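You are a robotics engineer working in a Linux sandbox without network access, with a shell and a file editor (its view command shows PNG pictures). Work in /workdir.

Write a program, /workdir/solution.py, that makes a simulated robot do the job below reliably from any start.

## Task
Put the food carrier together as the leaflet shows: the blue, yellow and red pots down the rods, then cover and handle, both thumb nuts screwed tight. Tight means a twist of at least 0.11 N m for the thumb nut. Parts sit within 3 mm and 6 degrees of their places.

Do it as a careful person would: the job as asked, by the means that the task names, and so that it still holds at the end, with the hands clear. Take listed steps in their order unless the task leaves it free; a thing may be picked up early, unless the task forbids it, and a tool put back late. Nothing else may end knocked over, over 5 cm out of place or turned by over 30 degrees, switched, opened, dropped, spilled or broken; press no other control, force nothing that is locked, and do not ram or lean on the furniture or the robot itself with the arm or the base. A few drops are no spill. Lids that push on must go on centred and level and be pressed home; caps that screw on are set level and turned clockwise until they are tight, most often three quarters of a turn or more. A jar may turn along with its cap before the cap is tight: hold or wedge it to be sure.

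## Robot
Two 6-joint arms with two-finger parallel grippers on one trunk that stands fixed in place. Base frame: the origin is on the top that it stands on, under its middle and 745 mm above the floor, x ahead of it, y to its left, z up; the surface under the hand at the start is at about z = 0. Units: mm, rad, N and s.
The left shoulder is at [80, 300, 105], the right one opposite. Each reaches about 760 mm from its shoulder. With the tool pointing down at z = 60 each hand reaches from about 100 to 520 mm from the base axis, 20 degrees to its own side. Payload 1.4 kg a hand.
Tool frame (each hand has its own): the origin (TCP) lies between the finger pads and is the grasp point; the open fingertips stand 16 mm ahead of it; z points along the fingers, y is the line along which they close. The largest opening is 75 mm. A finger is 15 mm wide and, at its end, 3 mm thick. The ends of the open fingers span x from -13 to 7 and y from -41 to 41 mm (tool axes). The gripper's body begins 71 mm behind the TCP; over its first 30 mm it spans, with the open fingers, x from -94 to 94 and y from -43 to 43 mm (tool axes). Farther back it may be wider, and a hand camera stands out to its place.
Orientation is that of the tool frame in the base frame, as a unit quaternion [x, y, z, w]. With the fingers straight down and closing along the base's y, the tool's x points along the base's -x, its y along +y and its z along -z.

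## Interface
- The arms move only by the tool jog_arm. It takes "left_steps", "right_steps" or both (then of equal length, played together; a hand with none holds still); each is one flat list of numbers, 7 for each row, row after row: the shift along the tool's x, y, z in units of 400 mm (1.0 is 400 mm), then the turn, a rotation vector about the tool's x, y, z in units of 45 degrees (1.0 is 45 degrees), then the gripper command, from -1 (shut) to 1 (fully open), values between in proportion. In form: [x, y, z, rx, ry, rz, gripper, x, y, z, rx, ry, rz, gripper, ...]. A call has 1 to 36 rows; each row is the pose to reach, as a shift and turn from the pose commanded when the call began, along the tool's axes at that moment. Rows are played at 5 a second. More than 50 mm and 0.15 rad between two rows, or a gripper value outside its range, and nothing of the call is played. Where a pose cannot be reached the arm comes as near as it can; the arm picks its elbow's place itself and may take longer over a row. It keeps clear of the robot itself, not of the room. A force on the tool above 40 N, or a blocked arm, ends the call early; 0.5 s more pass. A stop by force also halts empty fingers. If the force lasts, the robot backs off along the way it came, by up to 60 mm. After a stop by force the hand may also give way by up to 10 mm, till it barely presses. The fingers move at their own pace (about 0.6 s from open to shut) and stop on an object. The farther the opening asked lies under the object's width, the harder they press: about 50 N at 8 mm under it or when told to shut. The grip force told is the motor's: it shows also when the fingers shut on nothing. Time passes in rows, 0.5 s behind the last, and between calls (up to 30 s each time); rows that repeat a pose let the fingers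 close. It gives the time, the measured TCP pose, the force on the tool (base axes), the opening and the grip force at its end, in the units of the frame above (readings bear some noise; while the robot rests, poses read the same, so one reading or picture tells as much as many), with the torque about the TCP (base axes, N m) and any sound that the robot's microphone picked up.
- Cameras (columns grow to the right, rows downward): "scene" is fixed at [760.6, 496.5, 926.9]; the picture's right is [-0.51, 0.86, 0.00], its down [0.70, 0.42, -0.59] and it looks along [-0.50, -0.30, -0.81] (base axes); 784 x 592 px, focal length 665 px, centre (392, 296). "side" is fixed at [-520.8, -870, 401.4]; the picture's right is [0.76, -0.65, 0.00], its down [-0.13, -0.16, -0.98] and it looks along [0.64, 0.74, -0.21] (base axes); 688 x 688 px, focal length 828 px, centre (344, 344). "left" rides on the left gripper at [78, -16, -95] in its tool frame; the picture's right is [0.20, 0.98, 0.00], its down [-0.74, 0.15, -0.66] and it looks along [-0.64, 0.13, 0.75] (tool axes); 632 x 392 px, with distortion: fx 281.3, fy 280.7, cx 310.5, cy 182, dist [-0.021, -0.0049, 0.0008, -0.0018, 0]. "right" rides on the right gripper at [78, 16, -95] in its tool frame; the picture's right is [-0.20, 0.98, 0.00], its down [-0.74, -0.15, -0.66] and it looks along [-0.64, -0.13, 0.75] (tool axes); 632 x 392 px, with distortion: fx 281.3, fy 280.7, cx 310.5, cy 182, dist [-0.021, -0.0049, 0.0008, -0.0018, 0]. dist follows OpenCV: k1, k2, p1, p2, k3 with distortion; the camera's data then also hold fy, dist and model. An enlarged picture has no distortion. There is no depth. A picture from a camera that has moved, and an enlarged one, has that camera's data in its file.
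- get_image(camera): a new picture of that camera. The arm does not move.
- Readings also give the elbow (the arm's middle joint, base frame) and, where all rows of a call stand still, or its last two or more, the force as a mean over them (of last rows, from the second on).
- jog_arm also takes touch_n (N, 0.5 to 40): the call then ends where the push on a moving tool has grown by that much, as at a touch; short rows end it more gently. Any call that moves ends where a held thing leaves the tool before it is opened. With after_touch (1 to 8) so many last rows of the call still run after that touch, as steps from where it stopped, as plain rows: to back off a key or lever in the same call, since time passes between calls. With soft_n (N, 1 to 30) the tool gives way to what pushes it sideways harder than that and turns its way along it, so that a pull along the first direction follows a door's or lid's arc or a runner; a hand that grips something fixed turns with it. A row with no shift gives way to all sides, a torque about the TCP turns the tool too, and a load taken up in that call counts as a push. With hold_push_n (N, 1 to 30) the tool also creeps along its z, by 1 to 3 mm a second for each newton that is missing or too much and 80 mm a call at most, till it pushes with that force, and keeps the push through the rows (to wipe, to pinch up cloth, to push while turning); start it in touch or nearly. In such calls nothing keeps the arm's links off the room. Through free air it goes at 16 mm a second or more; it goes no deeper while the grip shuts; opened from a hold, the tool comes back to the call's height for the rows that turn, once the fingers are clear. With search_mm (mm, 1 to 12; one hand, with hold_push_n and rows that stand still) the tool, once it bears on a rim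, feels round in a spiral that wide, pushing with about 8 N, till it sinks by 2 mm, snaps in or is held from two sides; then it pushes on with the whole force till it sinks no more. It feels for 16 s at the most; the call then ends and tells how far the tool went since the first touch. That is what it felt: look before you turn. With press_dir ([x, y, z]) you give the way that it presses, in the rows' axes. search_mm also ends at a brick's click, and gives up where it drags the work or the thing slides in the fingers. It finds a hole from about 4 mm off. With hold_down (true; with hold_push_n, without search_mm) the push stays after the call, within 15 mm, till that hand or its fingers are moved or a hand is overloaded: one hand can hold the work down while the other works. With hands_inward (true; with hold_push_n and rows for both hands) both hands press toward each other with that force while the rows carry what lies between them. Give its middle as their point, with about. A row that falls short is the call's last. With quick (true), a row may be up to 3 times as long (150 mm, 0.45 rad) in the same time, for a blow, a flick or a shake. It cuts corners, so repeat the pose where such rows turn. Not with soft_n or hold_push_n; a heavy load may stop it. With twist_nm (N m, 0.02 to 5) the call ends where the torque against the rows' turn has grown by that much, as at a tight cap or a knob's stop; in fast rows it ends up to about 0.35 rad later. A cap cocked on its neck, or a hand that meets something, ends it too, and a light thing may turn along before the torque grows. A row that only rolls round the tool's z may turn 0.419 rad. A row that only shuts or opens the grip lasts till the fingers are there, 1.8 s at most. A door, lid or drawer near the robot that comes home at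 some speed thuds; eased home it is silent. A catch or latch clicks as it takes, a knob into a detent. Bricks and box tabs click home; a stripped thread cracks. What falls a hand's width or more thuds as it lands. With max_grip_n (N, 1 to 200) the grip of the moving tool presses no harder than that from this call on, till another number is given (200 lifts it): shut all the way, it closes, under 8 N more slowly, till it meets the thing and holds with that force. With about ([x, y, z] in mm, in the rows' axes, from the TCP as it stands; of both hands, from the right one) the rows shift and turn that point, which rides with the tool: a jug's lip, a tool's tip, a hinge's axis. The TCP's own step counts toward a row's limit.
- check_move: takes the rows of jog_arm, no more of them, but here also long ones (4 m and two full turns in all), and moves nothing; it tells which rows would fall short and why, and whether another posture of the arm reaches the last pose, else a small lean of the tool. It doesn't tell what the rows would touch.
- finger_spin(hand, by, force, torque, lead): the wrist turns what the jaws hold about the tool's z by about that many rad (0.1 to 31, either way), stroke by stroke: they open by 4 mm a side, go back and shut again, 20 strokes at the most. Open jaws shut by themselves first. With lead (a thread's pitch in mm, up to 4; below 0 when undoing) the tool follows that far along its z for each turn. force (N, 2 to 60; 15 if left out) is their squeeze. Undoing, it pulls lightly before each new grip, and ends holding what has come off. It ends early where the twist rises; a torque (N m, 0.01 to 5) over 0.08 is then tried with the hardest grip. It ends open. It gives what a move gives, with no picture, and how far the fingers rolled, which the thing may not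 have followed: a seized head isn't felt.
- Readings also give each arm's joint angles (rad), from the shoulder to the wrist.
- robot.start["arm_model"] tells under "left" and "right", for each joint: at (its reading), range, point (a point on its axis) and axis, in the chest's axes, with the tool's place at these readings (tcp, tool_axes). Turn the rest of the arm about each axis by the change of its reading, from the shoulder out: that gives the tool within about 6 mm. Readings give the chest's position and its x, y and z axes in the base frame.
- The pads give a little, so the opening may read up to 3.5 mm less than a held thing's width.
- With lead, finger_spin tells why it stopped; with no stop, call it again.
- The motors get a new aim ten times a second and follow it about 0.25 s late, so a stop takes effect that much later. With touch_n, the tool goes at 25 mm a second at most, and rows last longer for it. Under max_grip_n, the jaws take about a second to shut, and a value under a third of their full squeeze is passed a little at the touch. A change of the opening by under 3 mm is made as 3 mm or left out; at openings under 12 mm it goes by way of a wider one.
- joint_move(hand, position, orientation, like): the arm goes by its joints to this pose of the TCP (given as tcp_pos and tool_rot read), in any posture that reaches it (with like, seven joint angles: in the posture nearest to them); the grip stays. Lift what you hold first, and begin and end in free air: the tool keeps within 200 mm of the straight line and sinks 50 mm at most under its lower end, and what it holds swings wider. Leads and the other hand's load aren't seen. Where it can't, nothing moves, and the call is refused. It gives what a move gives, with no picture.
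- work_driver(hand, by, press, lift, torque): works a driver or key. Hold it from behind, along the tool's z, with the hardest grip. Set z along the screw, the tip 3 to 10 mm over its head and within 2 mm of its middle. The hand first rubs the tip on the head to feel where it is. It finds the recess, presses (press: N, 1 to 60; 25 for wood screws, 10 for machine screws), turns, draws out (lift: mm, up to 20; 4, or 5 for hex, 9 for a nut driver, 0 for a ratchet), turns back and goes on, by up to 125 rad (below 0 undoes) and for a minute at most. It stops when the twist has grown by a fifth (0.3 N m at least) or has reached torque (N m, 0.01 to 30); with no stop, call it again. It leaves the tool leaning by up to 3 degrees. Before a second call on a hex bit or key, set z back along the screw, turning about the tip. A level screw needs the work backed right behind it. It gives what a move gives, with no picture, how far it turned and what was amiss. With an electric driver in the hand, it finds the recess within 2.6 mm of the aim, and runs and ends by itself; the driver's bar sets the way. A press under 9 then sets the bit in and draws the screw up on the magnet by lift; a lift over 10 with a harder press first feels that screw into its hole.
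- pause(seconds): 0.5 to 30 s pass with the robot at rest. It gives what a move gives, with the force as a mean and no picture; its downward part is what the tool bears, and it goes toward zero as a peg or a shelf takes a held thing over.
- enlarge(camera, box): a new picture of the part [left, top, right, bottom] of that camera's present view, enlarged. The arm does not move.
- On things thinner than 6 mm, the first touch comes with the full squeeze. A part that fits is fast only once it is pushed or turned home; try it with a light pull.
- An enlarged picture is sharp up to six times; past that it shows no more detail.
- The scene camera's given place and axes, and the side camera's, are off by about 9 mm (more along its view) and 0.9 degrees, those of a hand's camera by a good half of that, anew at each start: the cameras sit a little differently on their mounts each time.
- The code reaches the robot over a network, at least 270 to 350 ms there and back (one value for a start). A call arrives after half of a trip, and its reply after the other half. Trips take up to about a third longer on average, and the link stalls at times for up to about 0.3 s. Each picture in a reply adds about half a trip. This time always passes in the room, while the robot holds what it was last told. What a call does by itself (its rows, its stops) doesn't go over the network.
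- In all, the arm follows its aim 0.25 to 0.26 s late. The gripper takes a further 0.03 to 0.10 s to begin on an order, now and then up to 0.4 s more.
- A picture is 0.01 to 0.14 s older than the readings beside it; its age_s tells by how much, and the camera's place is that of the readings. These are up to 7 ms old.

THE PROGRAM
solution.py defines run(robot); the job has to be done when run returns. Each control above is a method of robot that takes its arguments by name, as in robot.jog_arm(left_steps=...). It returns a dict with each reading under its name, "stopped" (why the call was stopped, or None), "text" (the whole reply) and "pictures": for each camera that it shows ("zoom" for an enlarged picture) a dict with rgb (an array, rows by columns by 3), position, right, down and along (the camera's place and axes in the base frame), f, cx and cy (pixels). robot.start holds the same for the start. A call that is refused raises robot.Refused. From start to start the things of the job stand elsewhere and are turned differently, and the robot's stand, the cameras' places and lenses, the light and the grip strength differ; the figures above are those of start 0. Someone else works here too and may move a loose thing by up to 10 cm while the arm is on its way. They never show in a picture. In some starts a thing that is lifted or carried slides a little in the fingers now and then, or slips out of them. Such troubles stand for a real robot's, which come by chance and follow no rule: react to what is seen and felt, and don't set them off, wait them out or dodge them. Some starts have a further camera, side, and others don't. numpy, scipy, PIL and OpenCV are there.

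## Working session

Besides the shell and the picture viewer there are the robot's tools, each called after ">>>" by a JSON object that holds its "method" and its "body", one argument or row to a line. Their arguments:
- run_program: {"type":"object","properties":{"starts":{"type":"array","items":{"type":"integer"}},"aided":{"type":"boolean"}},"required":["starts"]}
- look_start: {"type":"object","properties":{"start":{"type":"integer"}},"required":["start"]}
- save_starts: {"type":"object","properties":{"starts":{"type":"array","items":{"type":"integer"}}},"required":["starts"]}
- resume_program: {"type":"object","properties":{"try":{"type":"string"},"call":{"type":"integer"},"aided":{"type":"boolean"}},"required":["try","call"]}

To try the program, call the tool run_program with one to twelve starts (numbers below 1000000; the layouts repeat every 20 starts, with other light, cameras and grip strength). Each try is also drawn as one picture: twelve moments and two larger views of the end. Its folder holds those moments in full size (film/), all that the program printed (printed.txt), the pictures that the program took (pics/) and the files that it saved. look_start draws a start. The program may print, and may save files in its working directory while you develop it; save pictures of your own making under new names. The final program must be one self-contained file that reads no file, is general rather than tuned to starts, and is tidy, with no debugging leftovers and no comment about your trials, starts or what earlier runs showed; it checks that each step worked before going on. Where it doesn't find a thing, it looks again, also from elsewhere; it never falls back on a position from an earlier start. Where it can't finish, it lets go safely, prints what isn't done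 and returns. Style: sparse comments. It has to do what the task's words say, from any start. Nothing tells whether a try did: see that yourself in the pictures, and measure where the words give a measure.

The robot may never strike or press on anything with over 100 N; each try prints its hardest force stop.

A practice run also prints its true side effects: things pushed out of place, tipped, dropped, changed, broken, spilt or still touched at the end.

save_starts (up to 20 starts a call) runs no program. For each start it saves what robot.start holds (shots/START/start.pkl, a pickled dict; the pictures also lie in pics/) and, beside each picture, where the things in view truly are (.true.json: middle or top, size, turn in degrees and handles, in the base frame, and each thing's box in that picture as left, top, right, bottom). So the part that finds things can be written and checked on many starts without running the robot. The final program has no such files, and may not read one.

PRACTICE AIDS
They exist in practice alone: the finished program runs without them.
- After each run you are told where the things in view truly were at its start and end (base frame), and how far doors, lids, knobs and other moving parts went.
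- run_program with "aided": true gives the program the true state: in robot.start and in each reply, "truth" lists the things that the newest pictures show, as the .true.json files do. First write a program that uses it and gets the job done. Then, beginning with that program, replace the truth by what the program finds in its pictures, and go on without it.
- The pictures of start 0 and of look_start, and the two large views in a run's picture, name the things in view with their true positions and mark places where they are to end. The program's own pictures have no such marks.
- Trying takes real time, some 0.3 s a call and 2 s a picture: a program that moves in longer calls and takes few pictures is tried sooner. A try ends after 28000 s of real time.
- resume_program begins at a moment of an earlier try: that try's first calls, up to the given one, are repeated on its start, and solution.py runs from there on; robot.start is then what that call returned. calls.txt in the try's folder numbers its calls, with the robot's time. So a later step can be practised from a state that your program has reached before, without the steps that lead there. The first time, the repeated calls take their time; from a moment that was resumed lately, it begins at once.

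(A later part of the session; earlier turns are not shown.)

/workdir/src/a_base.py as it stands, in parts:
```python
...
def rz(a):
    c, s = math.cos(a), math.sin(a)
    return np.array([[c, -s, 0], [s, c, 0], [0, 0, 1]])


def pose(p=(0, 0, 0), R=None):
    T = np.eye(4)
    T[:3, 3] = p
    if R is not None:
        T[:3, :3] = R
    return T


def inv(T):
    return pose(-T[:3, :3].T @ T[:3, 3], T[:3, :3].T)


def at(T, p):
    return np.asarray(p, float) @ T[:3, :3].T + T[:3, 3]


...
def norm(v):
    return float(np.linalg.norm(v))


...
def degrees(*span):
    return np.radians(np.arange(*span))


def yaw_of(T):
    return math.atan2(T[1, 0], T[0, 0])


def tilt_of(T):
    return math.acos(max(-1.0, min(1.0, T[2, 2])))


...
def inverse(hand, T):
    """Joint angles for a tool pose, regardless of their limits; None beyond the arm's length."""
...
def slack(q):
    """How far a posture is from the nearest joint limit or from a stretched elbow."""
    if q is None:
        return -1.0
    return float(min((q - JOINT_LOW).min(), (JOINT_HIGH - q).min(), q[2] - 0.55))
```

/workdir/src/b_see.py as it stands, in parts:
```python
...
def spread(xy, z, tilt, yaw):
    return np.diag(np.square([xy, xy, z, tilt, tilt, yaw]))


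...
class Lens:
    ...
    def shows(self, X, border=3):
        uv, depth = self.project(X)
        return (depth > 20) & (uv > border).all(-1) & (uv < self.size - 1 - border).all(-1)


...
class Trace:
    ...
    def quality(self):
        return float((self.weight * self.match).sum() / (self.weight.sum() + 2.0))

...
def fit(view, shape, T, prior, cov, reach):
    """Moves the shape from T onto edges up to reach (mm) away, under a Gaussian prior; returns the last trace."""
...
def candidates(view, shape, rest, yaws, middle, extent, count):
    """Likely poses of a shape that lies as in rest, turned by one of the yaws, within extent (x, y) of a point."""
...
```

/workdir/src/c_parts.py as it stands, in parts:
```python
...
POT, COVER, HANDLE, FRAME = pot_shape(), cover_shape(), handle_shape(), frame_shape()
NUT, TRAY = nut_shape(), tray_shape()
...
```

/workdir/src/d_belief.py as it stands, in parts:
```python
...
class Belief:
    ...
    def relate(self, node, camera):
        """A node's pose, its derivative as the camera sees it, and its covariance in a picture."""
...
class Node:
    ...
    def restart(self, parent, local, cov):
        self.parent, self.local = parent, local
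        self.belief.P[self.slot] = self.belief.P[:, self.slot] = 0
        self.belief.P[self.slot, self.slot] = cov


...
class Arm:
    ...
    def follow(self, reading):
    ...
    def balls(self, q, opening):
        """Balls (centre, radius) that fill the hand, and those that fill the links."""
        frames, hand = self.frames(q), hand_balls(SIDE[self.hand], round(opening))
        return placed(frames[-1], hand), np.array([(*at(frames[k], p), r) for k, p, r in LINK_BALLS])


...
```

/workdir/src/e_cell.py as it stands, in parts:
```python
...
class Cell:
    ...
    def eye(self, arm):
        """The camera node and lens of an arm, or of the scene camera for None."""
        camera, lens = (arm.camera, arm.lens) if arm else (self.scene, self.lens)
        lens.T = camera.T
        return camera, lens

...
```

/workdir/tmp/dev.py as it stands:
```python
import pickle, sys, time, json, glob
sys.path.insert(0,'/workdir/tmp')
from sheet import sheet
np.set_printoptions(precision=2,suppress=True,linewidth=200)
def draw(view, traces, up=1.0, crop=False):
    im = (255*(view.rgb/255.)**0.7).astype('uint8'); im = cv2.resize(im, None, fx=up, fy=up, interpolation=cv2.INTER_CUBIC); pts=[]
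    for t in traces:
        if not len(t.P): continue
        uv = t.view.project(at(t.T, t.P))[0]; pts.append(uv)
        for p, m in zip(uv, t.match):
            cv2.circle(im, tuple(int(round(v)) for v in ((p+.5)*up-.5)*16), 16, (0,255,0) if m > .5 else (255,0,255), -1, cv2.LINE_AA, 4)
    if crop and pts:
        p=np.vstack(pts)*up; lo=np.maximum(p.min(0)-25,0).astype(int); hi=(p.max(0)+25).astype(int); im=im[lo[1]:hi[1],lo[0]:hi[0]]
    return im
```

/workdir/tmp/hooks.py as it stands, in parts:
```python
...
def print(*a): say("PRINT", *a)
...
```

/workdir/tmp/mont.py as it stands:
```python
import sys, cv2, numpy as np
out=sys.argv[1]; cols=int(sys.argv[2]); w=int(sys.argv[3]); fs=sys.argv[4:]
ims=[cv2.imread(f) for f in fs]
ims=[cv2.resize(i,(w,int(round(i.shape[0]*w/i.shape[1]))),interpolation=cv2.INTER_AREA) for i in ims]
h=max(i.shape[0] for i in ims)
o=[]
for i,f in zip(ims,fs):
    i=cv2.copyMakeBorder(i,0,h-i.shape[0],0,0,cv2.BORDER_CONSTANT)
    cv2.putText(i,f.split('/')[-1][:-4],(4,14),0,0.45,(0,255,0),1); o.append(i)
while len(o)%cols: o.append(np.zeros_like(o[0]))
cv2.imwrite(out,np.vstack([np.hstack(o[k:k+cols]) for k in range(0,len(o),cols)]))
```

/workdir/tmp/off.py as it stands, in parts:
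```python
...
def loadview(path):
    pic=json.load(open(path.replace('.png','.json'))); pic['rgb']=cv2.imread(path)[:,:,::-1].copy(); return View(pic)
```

View /workdir/tmp/a.png

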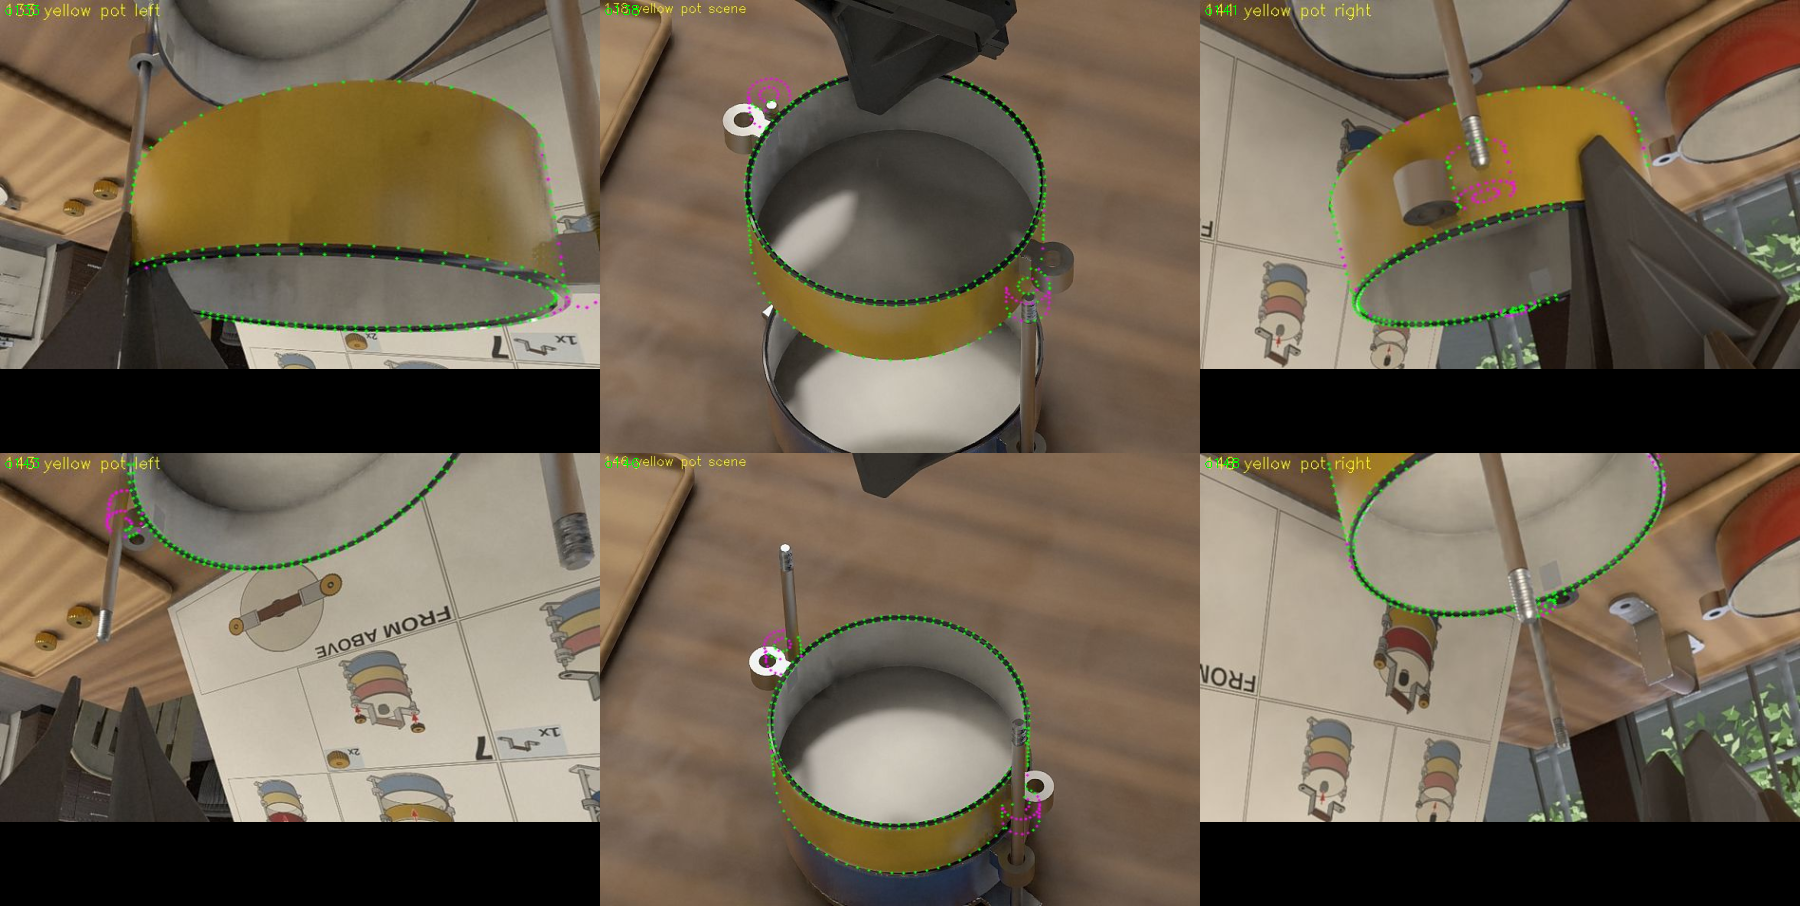

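```bash
cd /workdir && awk '$1>=122 && $1<=156' runs/026_start4/log.txt | cut -c1-175 | head -30;  rm -f tmp/a.png; d=runs/026_start4; python3 tmp/mont.py tmp/a.png 4 450 $d/o05[2-9].jpg
```

```text
  125 c68   see fingers left #55 q 0.79 s 3.1 sh 1.00 d [ 0.  -1.   0.2] 0.6 (328.2 500.7 125.9 yaw -109.6 tilt 141.5)
  125 c69   see yellow pot left #56 q 0.79 s 1.8 sh 0.99 d [-1.3  2.   1.3] 0.3 (313.0 583.2 5.2 yaw 0.2 tilt 0.0)
  125 c69 STEP yellow pot (313.0 583.2 5.2 yaw 0.2 tilt 0.0) [-1, 0] -1 left pitch 35 0.2s
  125 c69 TAKE yellow pot left (313.0 583.2 5.2 yaw 0.2 tilt 0.0) TRUE [320.0, 587.0, 27.0] yaw 0.0 tilt 0 err [-7.  -3.8 -0.3]
  131 c71   see yellow pot left #57 q 0.79 s 2.2 sh 0.97 d [2.3 0.5 0.4] 0.2 (313.6 583.5 5.2 yaw -179.9 tilt 0.0)
  134 c73   see yellow pot left #58 q 0.77 s 1.2 sh 0.93 d [ 0.6  0.  -0. ] 0.0 (313.7 583.7 5.2 yaw -179.9 tilt 0.0)
  137 c75   see yellow pot left #59 q 0.72 s 0.9 sh 0.74 d [ 0.1  0.4 -0.3] 0.1 (313.7 583.7 5.2 yaw -179.9 tilt 0.0)
  139 c76   LOOSEN yellow pot
  142 c78   see yellow pot left #60 q 0.78 s 2.9 sh 0.56 d [-1.3 -2.2 -0.2] 9.6 (313.3 583.1 35.8 yaw 170.5 tilt 0.2)
  142 c78 held 3.4 [-7.8 -8.   0.1] [ 0.2 -0.2  9.5]
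  142 c79   see yellow pot left #61 q 0.78 s 0.3 sh 0.56 d [ 0.  -0.1  0. ] 0.1 (313.3 583.0 35.9 yaw 170.4 tilt 0.2)
  156 c81 watcher (258.4 -89.1 246.5 yaw 148.2 tilt 92.1)
  156 c82   see yellow pot left #62 q 0.78 s 0.4 sh 0.56 d [-0.1  0.   0.1] 0.1 (390.1 158.1 174.1 yaw 63.4 tilt 0.8)
  156 c82   see frame left #63 q 0.81 s 1.8 sh 0.31 d [ 0.3 -1.1  0.2] 0.3 (388.2 160.6 -0.1 yaw 64.0 tilt 0.0)
  156 c83   see blue pot scene #64 q 0.80 s 1.4 sh 0.55 d [1.2 0.7 2.6] 0.4 (387.9 160.7 6.0 yaw 63.6 tilt 0.0)
  156 c83   see frame scene #65 q 0.74 s 0.7 sh 0.28 d [0.2 0.2 0.3] 0.0 (388.2 160.6 -0.1 yaw 63.9 tilt 0.0)
  156 c83   see yellow pot scene #66 q 0.62 s 1.9 sh 0.93 d [0.9 0.8 2.3] 0.5 (389.5 159.3 174.2 yaw 63.2 tilt 0.8)
  156 c84   see blue pot right #67 q 0.72 s 1.7 sh 0.35 d [-4.7 -1.2 -2.7] 0.7 (387.7 162.0 6.0 yaw 63.5 tilt 0.1)
  156 c84   see frame right #68 q 0.75 s 1.5 sh 0.24 d [-0.1 -0.3  0.7] 0.4 (388.6 162.1 -0.1 yaw 63.9 tilt 0.1)
  156 c84   miss yellow pot right #69 q 0.59 s 1.4 share 0.78
  156 c84 misfit 2.52 [48.8  48.52]
```

View /workdir/tmp/a.png

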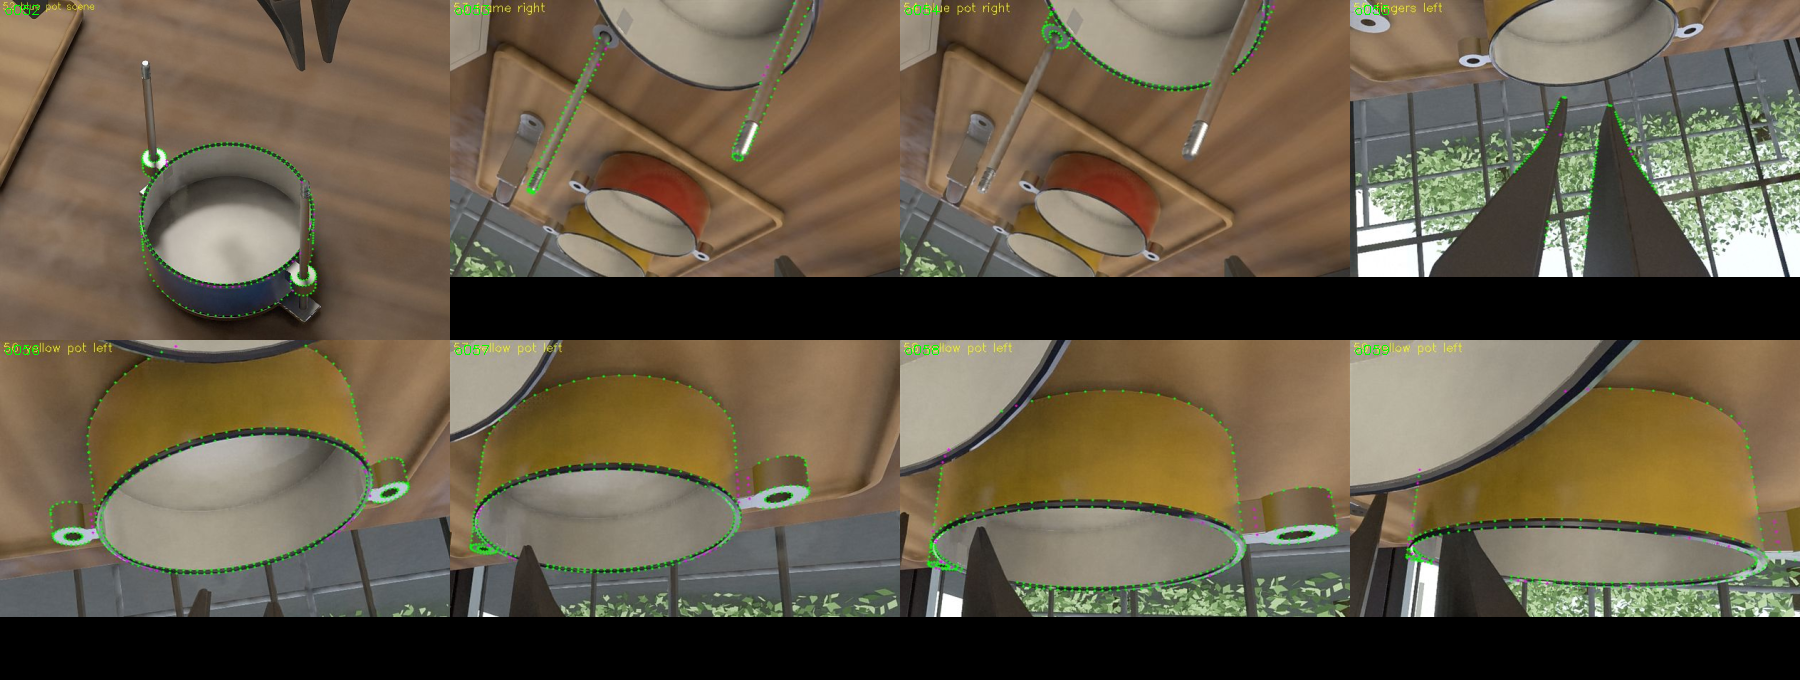

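```bash
cd /workdir && cat >> tmp/off.py <<'E'
def loadcp(path):
    SH=dict(POT=POT, COVER=COVER, HANDLE=HANDLE, FRAME=FRAME, NUT=NUT)
    class Up(pickle.Unpickler):
        def persistent_load(self, k): return None if k == "robot" else globals()[k[6:]] if k.startswith("class ") else SH[k]
    return Up(open(path, "rb")).load()[0]
np.set_printoptions(precision=2, suppress=True, linewidth=200)
E
cat > tmp/t1.py <<'E'
exec(open('/workdir/tmp/off.py').read())
for f in ['026_start4/cp_rec149','026_start4/cp_rec161','026_start4/cp_rec177','026_start3/cp_rec218','026_start3/cp_rec221']:
    c=loadcp(f'/workdir/runs/{f}.pkl'); a=c.arms['left']; o=c.arms['right']
    h,l=a.balls(a.q,4); h2,l2=o.balls(o.q,o.opening); A=np.vstack([h,l]); B=np.vstack([h2,l2])
    print(f,a.q,o.q,'apart %.0f'%(cdist(A[:,:3],B[:,:3])-A[:,3:]-B[:,3]).min(),'folded %.0f'%(cdist(h[:,:3],l[:7,:3])-h[:,3:]-l[:7,3]).min(), a.reply['left_joint angles'])
E
python3 tmp/t1.py; python3 - <<'E'
import pickle,io
exec(open('/workdir/tmp/off.py').read())
E
grep -n "reach" runs/026_start4/printed.txt | head -3; ls runs/026_start4 | grep -v jpg; rm -f tmp/a.png; d=runs/026_start4; python3 tmp/mont.py tmp/a.png 2 632 $d/o060.jpg $d/o069.jpg
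```

```text
026_start4/cp_rec149 [-0.49 -0.03  1.69  1.18 -0.61 -1.  ] [ 0.71  0.51  0.89  1.2  -0.5  -1.49] apart 51 folded 181 [0.494, -0.028, 0.0, 1.693, 1.183, 2.18, 1.004]
026_start4/cp_rec161 [-0.55  0.06  1.61  1.35 -0.67 -1.31] [ 0.68  0.6   0.83  1.17 -0.66 -1.31] apart 42 folded 173 [0.55, 0.059, 0.0, 1.611, 1.351, 2.241, 1.311]
026_start4/cp_rec177 [-0.6  -0.03  1.96  1.    0.59  1.21] [ 0.67  0.6   0.83  1.18 -0.66 -1.31] apart 38 folded 162 [0.606, -0.03, 0.0, 1.96, 0.998, 0.979, -1.206]
026_start3/cp_rec218 [-0.52 -0.04  1.65  1.22 -0.76 -1.09] [ 0.75  0.44  1.09  0.94 -0.5  -1.38] apart 49 folded 183 [0.524, -0.035, 0.0, 1.644, 1.222, 2.332, 1.094]
026_start3/cp_rec221 [-0.52 -0.03  1.64  1.27 -0.81 -1.18] [ 0.75  0.44  1.08  0.94 -0.5  -1.38] apart 50 folded 179 [0.522, -0.024, 0.0, 1.639, 1.271, 2.384, 1.18]
calls.txt
cp_blue.pkl
cp_rec123.pkl
cp_rec149.pkl
cp_rec161.pkl
cp_rec163.pkl
cp_rec165.pkl
cp_rec167.pkl
cp_rec169.pkl
cp_rec171.pkl
cp_rec173.pkl
cp_rec177.pkl
cp_yellow.pkl
film
film.png
log.txt
pics
printed.txt
solution.py
```

View /workdir/tmp/a.png

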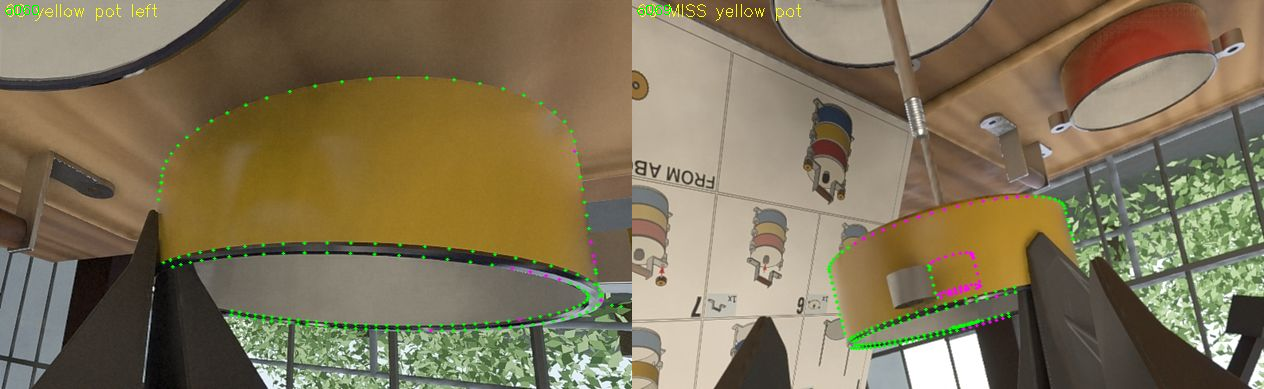

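```bash
cd /workdir && cat > tmp/t1.py <<'E'
exec(open('/workdir/tmp/off.py').read())
for f in ['026_start4/cp_rec149','026_start4/cp_rec161','026_start4/cp_rec177','026_start3/cp_rec218','026_start3/cp_rec221']:
    c=loadcp(f'/workdir/runs/{f}.pkl'); a=c.arms['left']; o=c.arms['right']
    h,l=a.balls(a.q,4); h2,l2=o.balls(o.q,o.opening); A=np.vstack([h,l]); B=np.vstack([h2,l2])
    D=cdist(A[:,:3],B[:,:3])-A[:,3:]-B[:,3]
    print(f,o.opening)
    for k in np.argsort(D.ravel())[:3]:
        i,j=np.unravel_index(k,D.shape); print('   %.0f'%D[i,j], at(inv(a.T),A[i,:3]).round(),A[i,3],'|',at(inv(o.T),B[j,:3]).round(),B[j,3])
E
python3 tmp/t1.py; awk '$1>=98 && $1<=150' runs/026_start3/log.txt | cut -c1-175 | head -20; awk '$1>=496 && $1<=530' runs/026_start3/log.txt | cut -c1-175 | head -20
```

```text
026_start4/cp_rec149 75.0
   51 [ -44.   -0. -166.] 45.0 | [-82. -49. -55.] 11.125
   57 [ -44.   -0. -166.] 45.0 | [-72. -47. -45.] 9.7
   61 [ -44.   -0. -120.] 40.0 | [-82. -49. -55.] 11.125
026_start4/cp_rec161 75.0
   42 [ -44.   -0. -166.] 45.0 | [-82.  49. -55.] 11.125
   49 [ -44.   -0. -166.] 45.0 | [-76.   0. -84.] 20.0
   49 [ -44.   -0. -166.] 45.0 | [-72.  47. -45.] 9.7
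026_start4/cp_rec177 75.0
   38 [ -44.    0. -166.] 45.0 | [-82.  49. -55.] 11.125
   39 [ -44.    0. -166.] 45.0 | [-72.  47. -45.] 9.7
   40 [ -44.    0. -120.] 40.0 | [-72.  47. -45.] 9.7
026_start3/cp_rec218 74.9
   49 [ -44.    0. -120.] 40.0 | [-82. -49. -55.] 11.125
   49 [ -44.    0. -166.] 45.0 | [-82. -49. -55.] 11.125
   49 [-34. -30. -84.] 20.0 | [-72. -47. -45.] 9.7
026_start3/cp_rec221 74.9
   50 [ -44.    0. -166.] 45.0 | [-82. -49. -55.] 11.125
   53 [ -44.    0. -120.] 40.0 | [-82. -49. -55.] 11.125
   54 [  80.  -16. -102.] 22.0 | [-56.  45. -34.] 7.9399999999999995
   98 c46 !! stopped in row 5 (left hand): the held thing left the tool; the commanded pose is now the measured one | gap 0.0 F [0.8, 0.4, -2.6] (357.6 -32.9 190.2 yaw 163.3 t
   98 c46 PRINT blue pot: the left arm was stopped in row 5 (left hand): the held thing left the tool; the commanded pose is now the measured one
   98 c46 TROUBLE at send < play < travel < thread < mount
  104 c49 CHECKPOINT rec49
  104 c49 misfit 244.57 [33.41 38.41]
  104 c49 SURVEY ['blue pot']
  109 c51   matches blue pot [333. -90.] (150, 150) [] 0.4s
  109 c52   matches blue pot [360.   0.] (240, 750) [('0.78', 0, (326, 384)), ('0.65', 0, (386, 135)), ('0.64', 0, (313, -294))] 1.0s
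  118 c54   matches blue pot [333. -90.] (150, 150) [] 0.4s
  124 c56   matches blue pot [ 400 -100] (150, 150) [] 0.4s
  128 c58   matches blue pot [ 200 -100] (150, 150) [] 0.4s
  138 c61   matches blue pot [400 100] (150, 150) [] 0.4s
  147 c64   matches blue pot [ 400 -300] (150, 150) [] 0.4s
  496 c185 CHECKPOINT rec185
  496 c185 misfit 244.57 [33.41 38.41]
  496 c185 SURVEY ['blue pot']
  501 c187   matches blue pot [333. -90.] (150, 150) [] 0.4s
  501 c188   matches blue pot [360.   0.] (240, 750) [('0.78', 0, (326, 384)), ('0.77', 0, (330, 542)), ('0.65', 0, (314, -293))] 1.0s
  510 c190   matches blue pot [333. -90.] (150, 150) [] 0.4s
  514 c192   matches blue pot [ 400 -100] (150, 150) [('0.79', 0, (357, -76)), ('0.76', 0, (357, -77))] 0.4s
  514 c193   matches blue pot [358. -76.] (35, 35) [('0.81', 0, (358, -77)), ('0.66', 0, (358, -76))] 0.2s
  514 c193   see blue pot right #17 q 0.81 s 2.2 sh 0.79 d [-1.4  6.4  3.5] 9.5 (358.4 -78.6 6.9 yaw 7.5 tilt 5.6)
  514 c193 found blue pot (358.4 -78.6 6.9 yaw 7.5 tilt 5.6) 1.64 TRUE [354.0, -76.0, 32.0] yaw 8.0 tilt 6 err [ 4.7 -4.7 -3.7]
  514 c193 STEP blue pot (358.4 -78.6 6.9 yaw 7.5 tilt 5.6) [-1, 0] -1 left pitch 45 0.2s
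  528 c196   see fingers left #18 q 0.80 s 2.9 sh 1.00 d [-0.5  0.8  0.6] 0.5 (332.2 -26.0 169.9 yaw 111.8 tilt 160.7)
  528 c197   matches blue pot [359. -79.] (120, 120) [('0.80', 0, (359, -76))] 0.4s
  528 c198   matches blue pot [362. -84.] (35, 35) [('0.81', 0, (359, -76))] 0.2s
  528 c198   see blue pot left #19 q 0.81 s 2.6 sh 1.00 d [-3.9  6.7  5.1] 6.6 (360.0 -77.1 9.1 yaw 7.7 tilt 6.0)
  528 c199 STEP blue pot (360.0 -77.1 9.1 yaw 7.7 tilt 6.0) [-1, 0] -1 left pitch 45 0.1s
  528 c199 TAKE blue pot left (360.0 -77.1 9.1 yaw 7.7 tilt 6.0) TRUE [354.0, -76.0, 32.0] yaw 8.0 tilt 6 err [ 5.9 -3.4 -1.5]
```

```bash
cd /workdir && ls runs/026_start3/pics | grep png | head -40 | tr '\n' ' '; cat > tmp/t2.py <<'E'
exec(open('/workdir/tmp/off.py').read())
c=loadcp('/workdir/runs/026_start3/cp_rec49.pkl'); pot=[p for p in c.pots if not p.known][0]
files=sorted(glob.glob('/workdir/runs/026_start3/pics/*zoom.png'))
calls=[l.split() for l in open('/workdir/runs/026_start3/calls.txt')]
ims=[]
for f in files:
    n=int(f.split('/')[-1][:3])
    if not 50<n<193: continue
    pic=json.load(open(f.replace('.png','.json'))); v=loadview(f)
    arm=None
    if norm(v.T[:3,3]-c.lens.T[:3,3])>60:
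        best=[]
        for a in c.arms.values():
            q=inverse(a.hand,v.T@inv(a.mount))
            if slack(q)>-0.01: best.append((abs(v.T[1,3]-a.seat[1,3]),a.hand,q))
        if not best: continue
        _,h,q=min(best,key=lambda b:b[0]); arm=c.arms[h]; arm.follow(q)
    cam=c.eye(arm)[0]; v.T=cam.T
    if not v.shows(np.array([[357,-77,30.]]),60)[0]: continue
    T0=pose([360,-77,9],rz(.13))
    out=[]
    cands=candidates(v,POT,*POT.rests[0],np.r_[333,-90,5],(150,150),8)
    near=[(k,T) for k,T in enumerate(cands) if norm(T[:2,3]-[358,-77])<25]
    for k,T in near[:1]:
        for rise,tilt,reach in ((3,.05,4),(3,.05,8),(5,.1,8),(5,.1,12)):
            pot.restart(None,T,spread(60,rise,tilt,.3)); t=fit(v,POT,T,T,c.belief.relate(pot,cam)[2],reach); out.append('%.2f/%.0f/%.0f'%(t.quality(),math.degrees(yaw_of(t.T)),math.degrees(tilt_of(t.T))))
    print(n,arm and arm.hand,[(k,T[:2,3].round(),round(math.degrees(yaw_of(T)))) for k,T in near],out)
    if len(ims)<4: ims.append(cv2.resize(v.rgb,(450,300)))
cv2.imwrite('/workdir/tmp/a.png',np.hstack(ims)[:,:,::-1])
E
python3 tmp/t2.py
```

```text
000_left.png 000_right.png 000_scene.png 000_side.png 007_zoom.png 008_zoom.png 009_zoom.png 011_zoom.png 012_zoom.png 013_zoom.png 016_zoom.png 018_zoom.png 021_zoom.png 024_zoom.png 029_zoom.png 030_zoom.png 031_zoom.png 032_zoom.png 035_zoom.png 038_zoom.png 039_zoom.png 042_zoom.png 043_zoom.png 046_zoom.png 048_zoom.png 051_zoom.png 058_zoom.png 059_zoom.png 068_zoom.png 069_zoom.png 072_zoom.png 074_zoom.png 077_zoom.png 081_zoom.png 085_zoom.png 089_zoom.png 091_zoom.png 095_zoom.png 097_zoom.png 101_zoom.png 51 right [] []
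58 right [] []
59 right [] []
68 None [(5, array([360., -73.]), 10)] ['0.35/9/9', '0.35/9/9', '0.35/9/10', '0.34/9/10']
69 None [] []
72 right [(0, array([364., -69.]), 5)] ['0.55/5/1', '0.76/7/6', '0.76/8/6', '0.76/8/6']
74 right [(0, array([366., -67.]), 5)] ['0.54/2/2', '0.79/7/6', '0.79/7/6', '0.79/7/6']
77 right [(0, array([370., -76.]), 5), (5, array([350., -80.]), 10), (7, array([350., -98.]), 175)] ['0.75/7/6', '0.74/7/6', '0.74/7/6', '0.74/7/6']
81 left [(0, array([360., -84.]), 5)] ['0.79/8/6', '0.79/8/6', '0.79/8/6', '0.79/8/6']
89 left [(2, array([362., -86.]), 105)] ['0.59/112/4', '0.62/106/6', '0.62/106/6', '0.61/106/6']
112 None [(5, array([360., -73.]), 10)] ['0.34/9/8', '0.36/8/10', '0.37/9/15', '0.37/9/15']
113 None [] []
116 right [(0, array([368., -69.]), 5)] ['0.57/2/3', '0.78/7/6', '0.78/7/6', '0.78/7/6']
118 right [(0, array([368., -71.]), 5)] ['0.57/4/2', '0.78/7/5', '0.78/7/5', '0.78/7/5']
119 right [(0, array([368., -71.]), 5)] ['0.55/6/4', '0.82/7/6', '0.82/7/6', '0.82/7/6']
122 right [(0, array([372., -78.]), 5), (5, array([352., -76.]), 10)] ['0.74/7/5', '0.74/7/6', '0.74/7/6', '0.74/7/6']
125 left [(0, array([362., -78.]), 10)] ['0.77/8/6', '0.77/8/6', '0.77/8/6', '0.77/8/6']
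129 right [(0, array([366., -63.]), 0), (1, array([360., -78.]), 5)] ['0.61/-2/6', '0.65/-2/6', '0.65/-2/6', '0.77/7/6']
133 left [] []
155 None [(4, array([360., -73.]), 10)] ['0.33/9/8', '0.35/8/12', '0.35/8/13', '0.36/17/15']
156 None [(7, array([360., -71.]), 10)] ['0.36/9/7', '0.37/9/7', '0.39/9/15', '0.37/15/14']
159 right [(0, array([374., -65.]), 0), (1, array([347., -82.]), 175)] ['0.58/3/2', '0.66/-3/6', '0.66/-3/6', '0.66/-3/6']
161 right [(0, array([370., -69.]), 5)] ['0.54/6/2', '0.79/8/6', '0.79/8/6', '0.79/8/6']
163 right [(0, array([372., -76.]), 5), (3, array([352., -80.]), 10)] ['0.75/7/6', '0.75/7/6', '0.75/7/6', '0.75/7/6']
167 left [(0, array([362., -82.]), 5)] ['0.78/8/5', '0.77/8/5', '0.77/8/6', '0.77/8/5']
174 left [(1, array([372., -84.]), 110)] ['0.62/118/5', '0.63/118/7', '0.62/118/7', '0.66/106/6']
```

View /workdir/tmp/a.png

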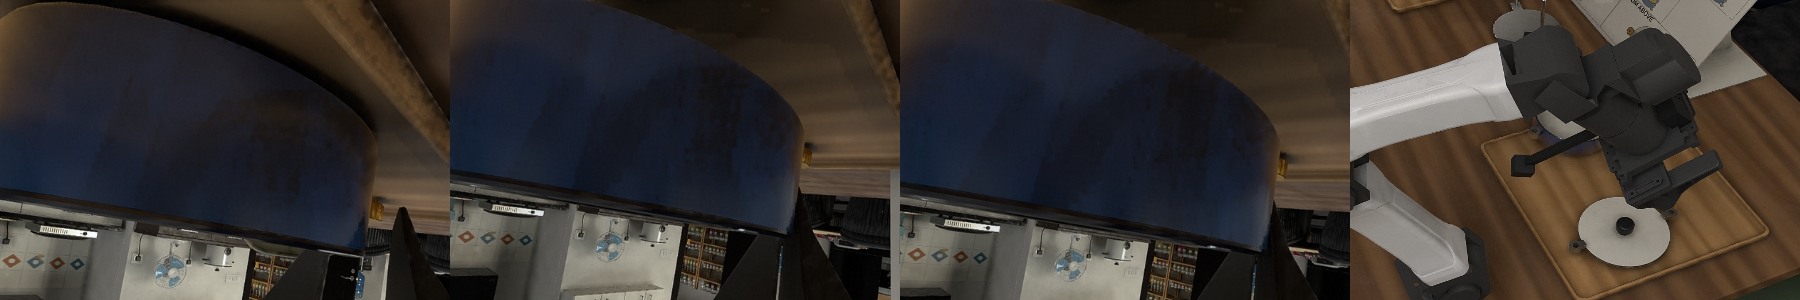

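```bash
cd /workdir && awk '$1>=40 && $1<=100' runs/026_start1/log.txt | cut -c1-170 | head -42; grep -c . runs/026_start*/log.txt; grep -h "miss" runs/026_start*/log.txt | awk '{print $4,$5,$6}' | sed 's/#[0-9]*//' | sort | uniq -c | sort -rn | head -20
```

```text
   43 c22   see blue pot left #12 q 0.78 s 1.7 sh 0.95 d [ 1.4 -1.7  0.2] 0.4 (319.1 -80.3 4.8 yaw -0.2 tilt 0.0)
   47 c24   see blue pot left #13 q 0.75 s 1.7 sh 0.95 d [ 1.2  0.2 -0.1] 0.1 (319.4 -80.2 4.9 yaw -0.2 tilt 0.0)
   49 c26   see blue pot left #14 q 0.76 s 0.9 sh 0.93 d [ 0.2 -0.4 -0.2] 0.0 (319.4 -80.1 4.8 yaw -0.2 tilt 0.0)
   55 c29   LOOSEN blue pot
   57 c31   miss blue pot left #15 q 0.59 s 1.7 share 0.83
   57 c32   miss blue pot left #16 q 0.53 s 0.6 share 0.86
   57 c32 PRINT blue pot: it did not come up with the hand
   57 c32 TROUBLE at take < fetch < mount
   61 c33 CHECKPOINT rec33
   61 c34   miss blue pot left #17 q 0.61 s 1.7 share 0.81
   61 c35   see blue pot left #18 q 0.60 s 2.2 sh 0.84 d [-0.2  0.3  5.5] 4.2 (321.4 -83.0 43.9 yaw 3.4 tilt 1.3)
   75 c37 watcher (145.3 92.5 253.4 yaw 102.7 tilt 98.6)
   75 c38   miss blue pot left #19 q 0.54 s 0.5 share 0.82
   75 c39   see frame scene #20 q 0.78 s 0.7 sh 0.54 d [-0.4 -0.  -0.7] 0.1 (390.1 168.2 -0.0 yaw 108.1 tilt 0.0)
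   75 c39   miss blue pot scene #21 q 0.56 s 6.2 share 0.50
   75 c40   see frame right #22 q 0.76 s 2.2 sh 0.38 d [ -2.9 -18.8 -13.4] 1.9 (390.1 165.7 -0.0 yaw 108.2 tilt 0.1)
   75 c40   miss blue pot right #23 q 0.53 s 8.8 share 0.64
   75 c40 PRINT blue pot: it is out of sight
   75 c40 TROUBLE at measure < thread < mount
   79 c41 CHECKPOINT rec41
   79 c42   miss blue pot left #24 q 0.54 s 0.5 share 0.82
   79 c43   LOOSEN blue pot
   79 c43   see blue pot left #25 q 0.77 s 1.0 sh 0.89 d [ 0.4 -1.  -5.6] 8.4 (389.2 163.7 169.5 yaw -77.7 tilt 5.9)
   86 c45 watcher (129.1 83.5 242.3 yaw 102.1 tilt 93.8)
   86 c46   see blue pot left #26 q 0.77 s 0.5 sh 0.88 d [ 0.1 -0.   0. ] 0.1 (390.7 166.7 172.0 yaw -71.7 tilt 0.4)
   86 c47   see frame scene #27 q 0.83 s 0.6 sh 0.53 d [-0.1 -0.  -0.2] 0.1 (390.0 165.8 -0.0 yaw 108.2 tilt 0.1)
   86 c47   see blue pot scene #28 q 0.80 s 1.5 sh 0.50 d [-1.3  0.4 -1.5] 0.5 (390.4 167.1 171.9 yaw -71.8 tilt 0.1)
   86 c48   see frame right #29 q 0.69 s 1.0 sh 0.49 d [-0.1  0.2 -0.6] 0.3 (390.3 165.8 -0.1 yaw 108.2 tilt 0.1)
   86 c48   miss blue pot right #30 q 0.22 s 5.2 share 0.72
   86 c48 misfit 1.48 [46.31 46.14]
   92 c50   see blue pot left #31 q 0.77 s 0.5 sh 0.88 d [ 0.  -0.1  0. ] 0.1 (391.1 165.6 141.2 yaw -71.7 tilt 0.3)
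   92 c51   see frame scene #32 q 0.82 s 0.4 sh 0.44 d [-0.5 -0.  -0.8] 0.1 (390.3 165.9 -0.1 yaw 108.2 tilt 0.1)
   92 c51   see blue pot scene #33 q 0.80 s 2.3 sh 0.50 d [-1.3  1.  -2.1] 0.3 (391.5 166.5 140.9 yaw -71.6 tilt 0.1)
   92 c52   see frame right #34 q 0.69 s 1.2 sh 0.50 d [ 0.5 -0.1 -0.3] 0.3 (390.5 165.9 -0.1 yaw 108.2 tilt 0.1)
   92 c52   miss blue pot right #35 q 0.20 s 2.2 share 0.94
   92 c52 misfit 1.40 [15.38 15.12]
   96 c54   see blue pot left #36 q 0.78 s 0.5 sh 0.88 d [ 0.  -0.1 -0. ] 0.1 (391.3 166.5 134.0 yaw -71.7 tilt 0.1)
   96 c55   see frame scene #37 q 0.83 s 0.4 sh 0.39 d [-0.4  0.  -0.6] 0.0 (390.5 165.9 -0.1 yaw 108.2 tilt 0.1)
   96 c55   see blue pot scene #38 q 0.81 s 1.0 sh 0.50 d [-0.9  0.1 -1.5] 0.2 (391.3 166.5 133.8 yaw -71.7 tilt 0.2)
   96 c56   see frame right #39 q 0.68 s 0.8 sh 0.50 d [ 0.3  0.  -0. ] 0.2 (390.5 165.9 -0.1 yaw 108.2 tilt 0.1)
   96 c56   miss blue pot right #40 q 0.16 s 2.7 share 0.94
   96 c56 misfit 1.22 [7.94 8.41]
runs/026_start0/log.txt:706
runs/026_start1/log.txt:747
runs/026_start2/log.txt:621
runs/026_start3/log.txt:224
runs/026_start4/log.txt:314
runs/026_start5/log.txt:502
      7 red pot scene
      7 blue pot right
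      7 blue pot left
      4 yellow pot right
      3 blue pot scene
      1 frame right 
      1 first thumb nut
```

```bash
cd /workdir && rm -f tmp/a.png; d=runs/026_start1; python3 tmp/mont.py tmp/a.png 3 560 $d/o014.jpg $d/o015.jpg $d/o016.jpg $d/o025.jpg $d/o030.jpg $d/o040.jpg; grep -h "miss" runs/026_start[025]/log.txt | cut -c1-100
```

```text
  321 c195   miss red pot scene #223 q 0.54 s 4.4 share 0.81
  339 c207   miss red pot scene #253 q 0.68 s 6.3 share 0.59
  388 c228   miss red pot scene #270 q 0.60 s 1.7 share 0.59
  461 c269   miss first thumb nut scene #339 q 0.52 s 1.1 share 0.26
  270 c168   miss red pot scene #159 q 0.80 s 8.4 share 0.82
  273 c172   miss red pot scene #167 q 0.81 s 6.6 share 0.83
```

View /workdir/tmp/a.png

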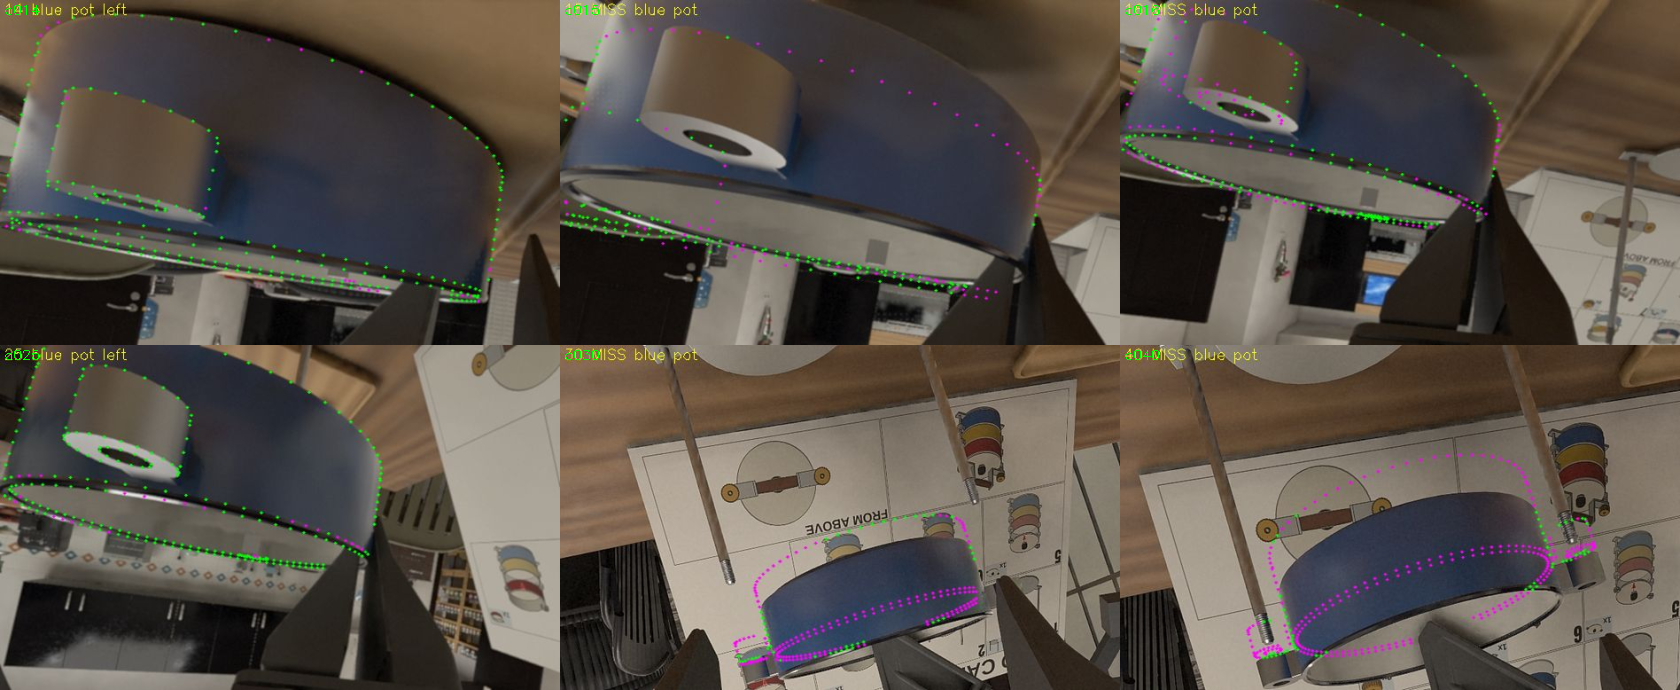

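```bash
cd /workdir && rm -f tmp/a.png; d=runs/026_start1; python3 tmp/mont.py tmp/a.png 4 470 $d/o022.jpg $d/o023.jpg $d/o029.jpg $d/o039.jpg runs/026_start0/o223.jpg runs/026_start0/o253.jpg runs/026_start5/o159.jpg runs/026_start5/o167.jpg; grep -B7 -A3 "#159" runs/026_start5/log.txt | cut -c1-150
```

```text
  266 c165   see frame right #153 q 0.69 s 1.7 sh 0.35 d [-0.  -0.  -0.2] 0.3 (390.3 115.7 -0.1 yaw 8.7 tilt 0.1)
  266 c165   see red pot right #154 q 0.80 s 2.5 sh 0.90 d [ 0.8 -0.   0.7] 0.1 (392.9 117.7 140.7 yaw 9.0 tilt 0.4)
  266 c165 misfit 3.48 [15.44 14.71]
  270 c167   see red pot left #155 q 0.72 s 0.3 sh 0.56 d [-0.1  0.   0. ] 0.1 (390.5 115.7 133.1 yaw 8.6 tilt 0.3)
  270 c168   see yellow pot scene #156 q 0.81 s 0.8 sh 0.56 d [1.  0.2 1.8] 0.1 (389.7 115.2 46.9 yaw 8.3 tilt 0.1)
  270 c168   see blue pot scene #157 q 0.73 s 0.8 sh 0.30 d [1.4 0.3 2.6] 0.1 (389.5 115.4 6.4 yaw 8.2 tilt 0.3)
  270 c168   see frame scene #158 q 0.72 s 1.1 sh 0.21 d [1.9 0.5 3.4] 0.1 (390.3 115.7 -0.1 yaw 8.7 tilt 0.1)
  270 c168   miss red pot scene #159 q 0.80 s 8.4 share 0.82
  270 c169   see yellow pot right #160 q 0.75 s 0.5 sh 0.35 d [-0.  -0.1  0.2] 0.1 (389.7 115.1 46.9 yaw 8.3 tilt 0.1)
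  270 c169   see frame right #161 q 0.70 s 2.0 sh 0.35 d [-0.3 -0.5  0.5] 0.3 (390.3 115.6 -0.1 yaw 8.6 tilt 0.1)
  270 c169   see red pot right #162 q 0.81 s 5.4 sh 0.93 d [-1.3 -2.3  0.2] 0.1 (389.6 115.4 132.5 yaw 8.5 tilt 0.2)
```

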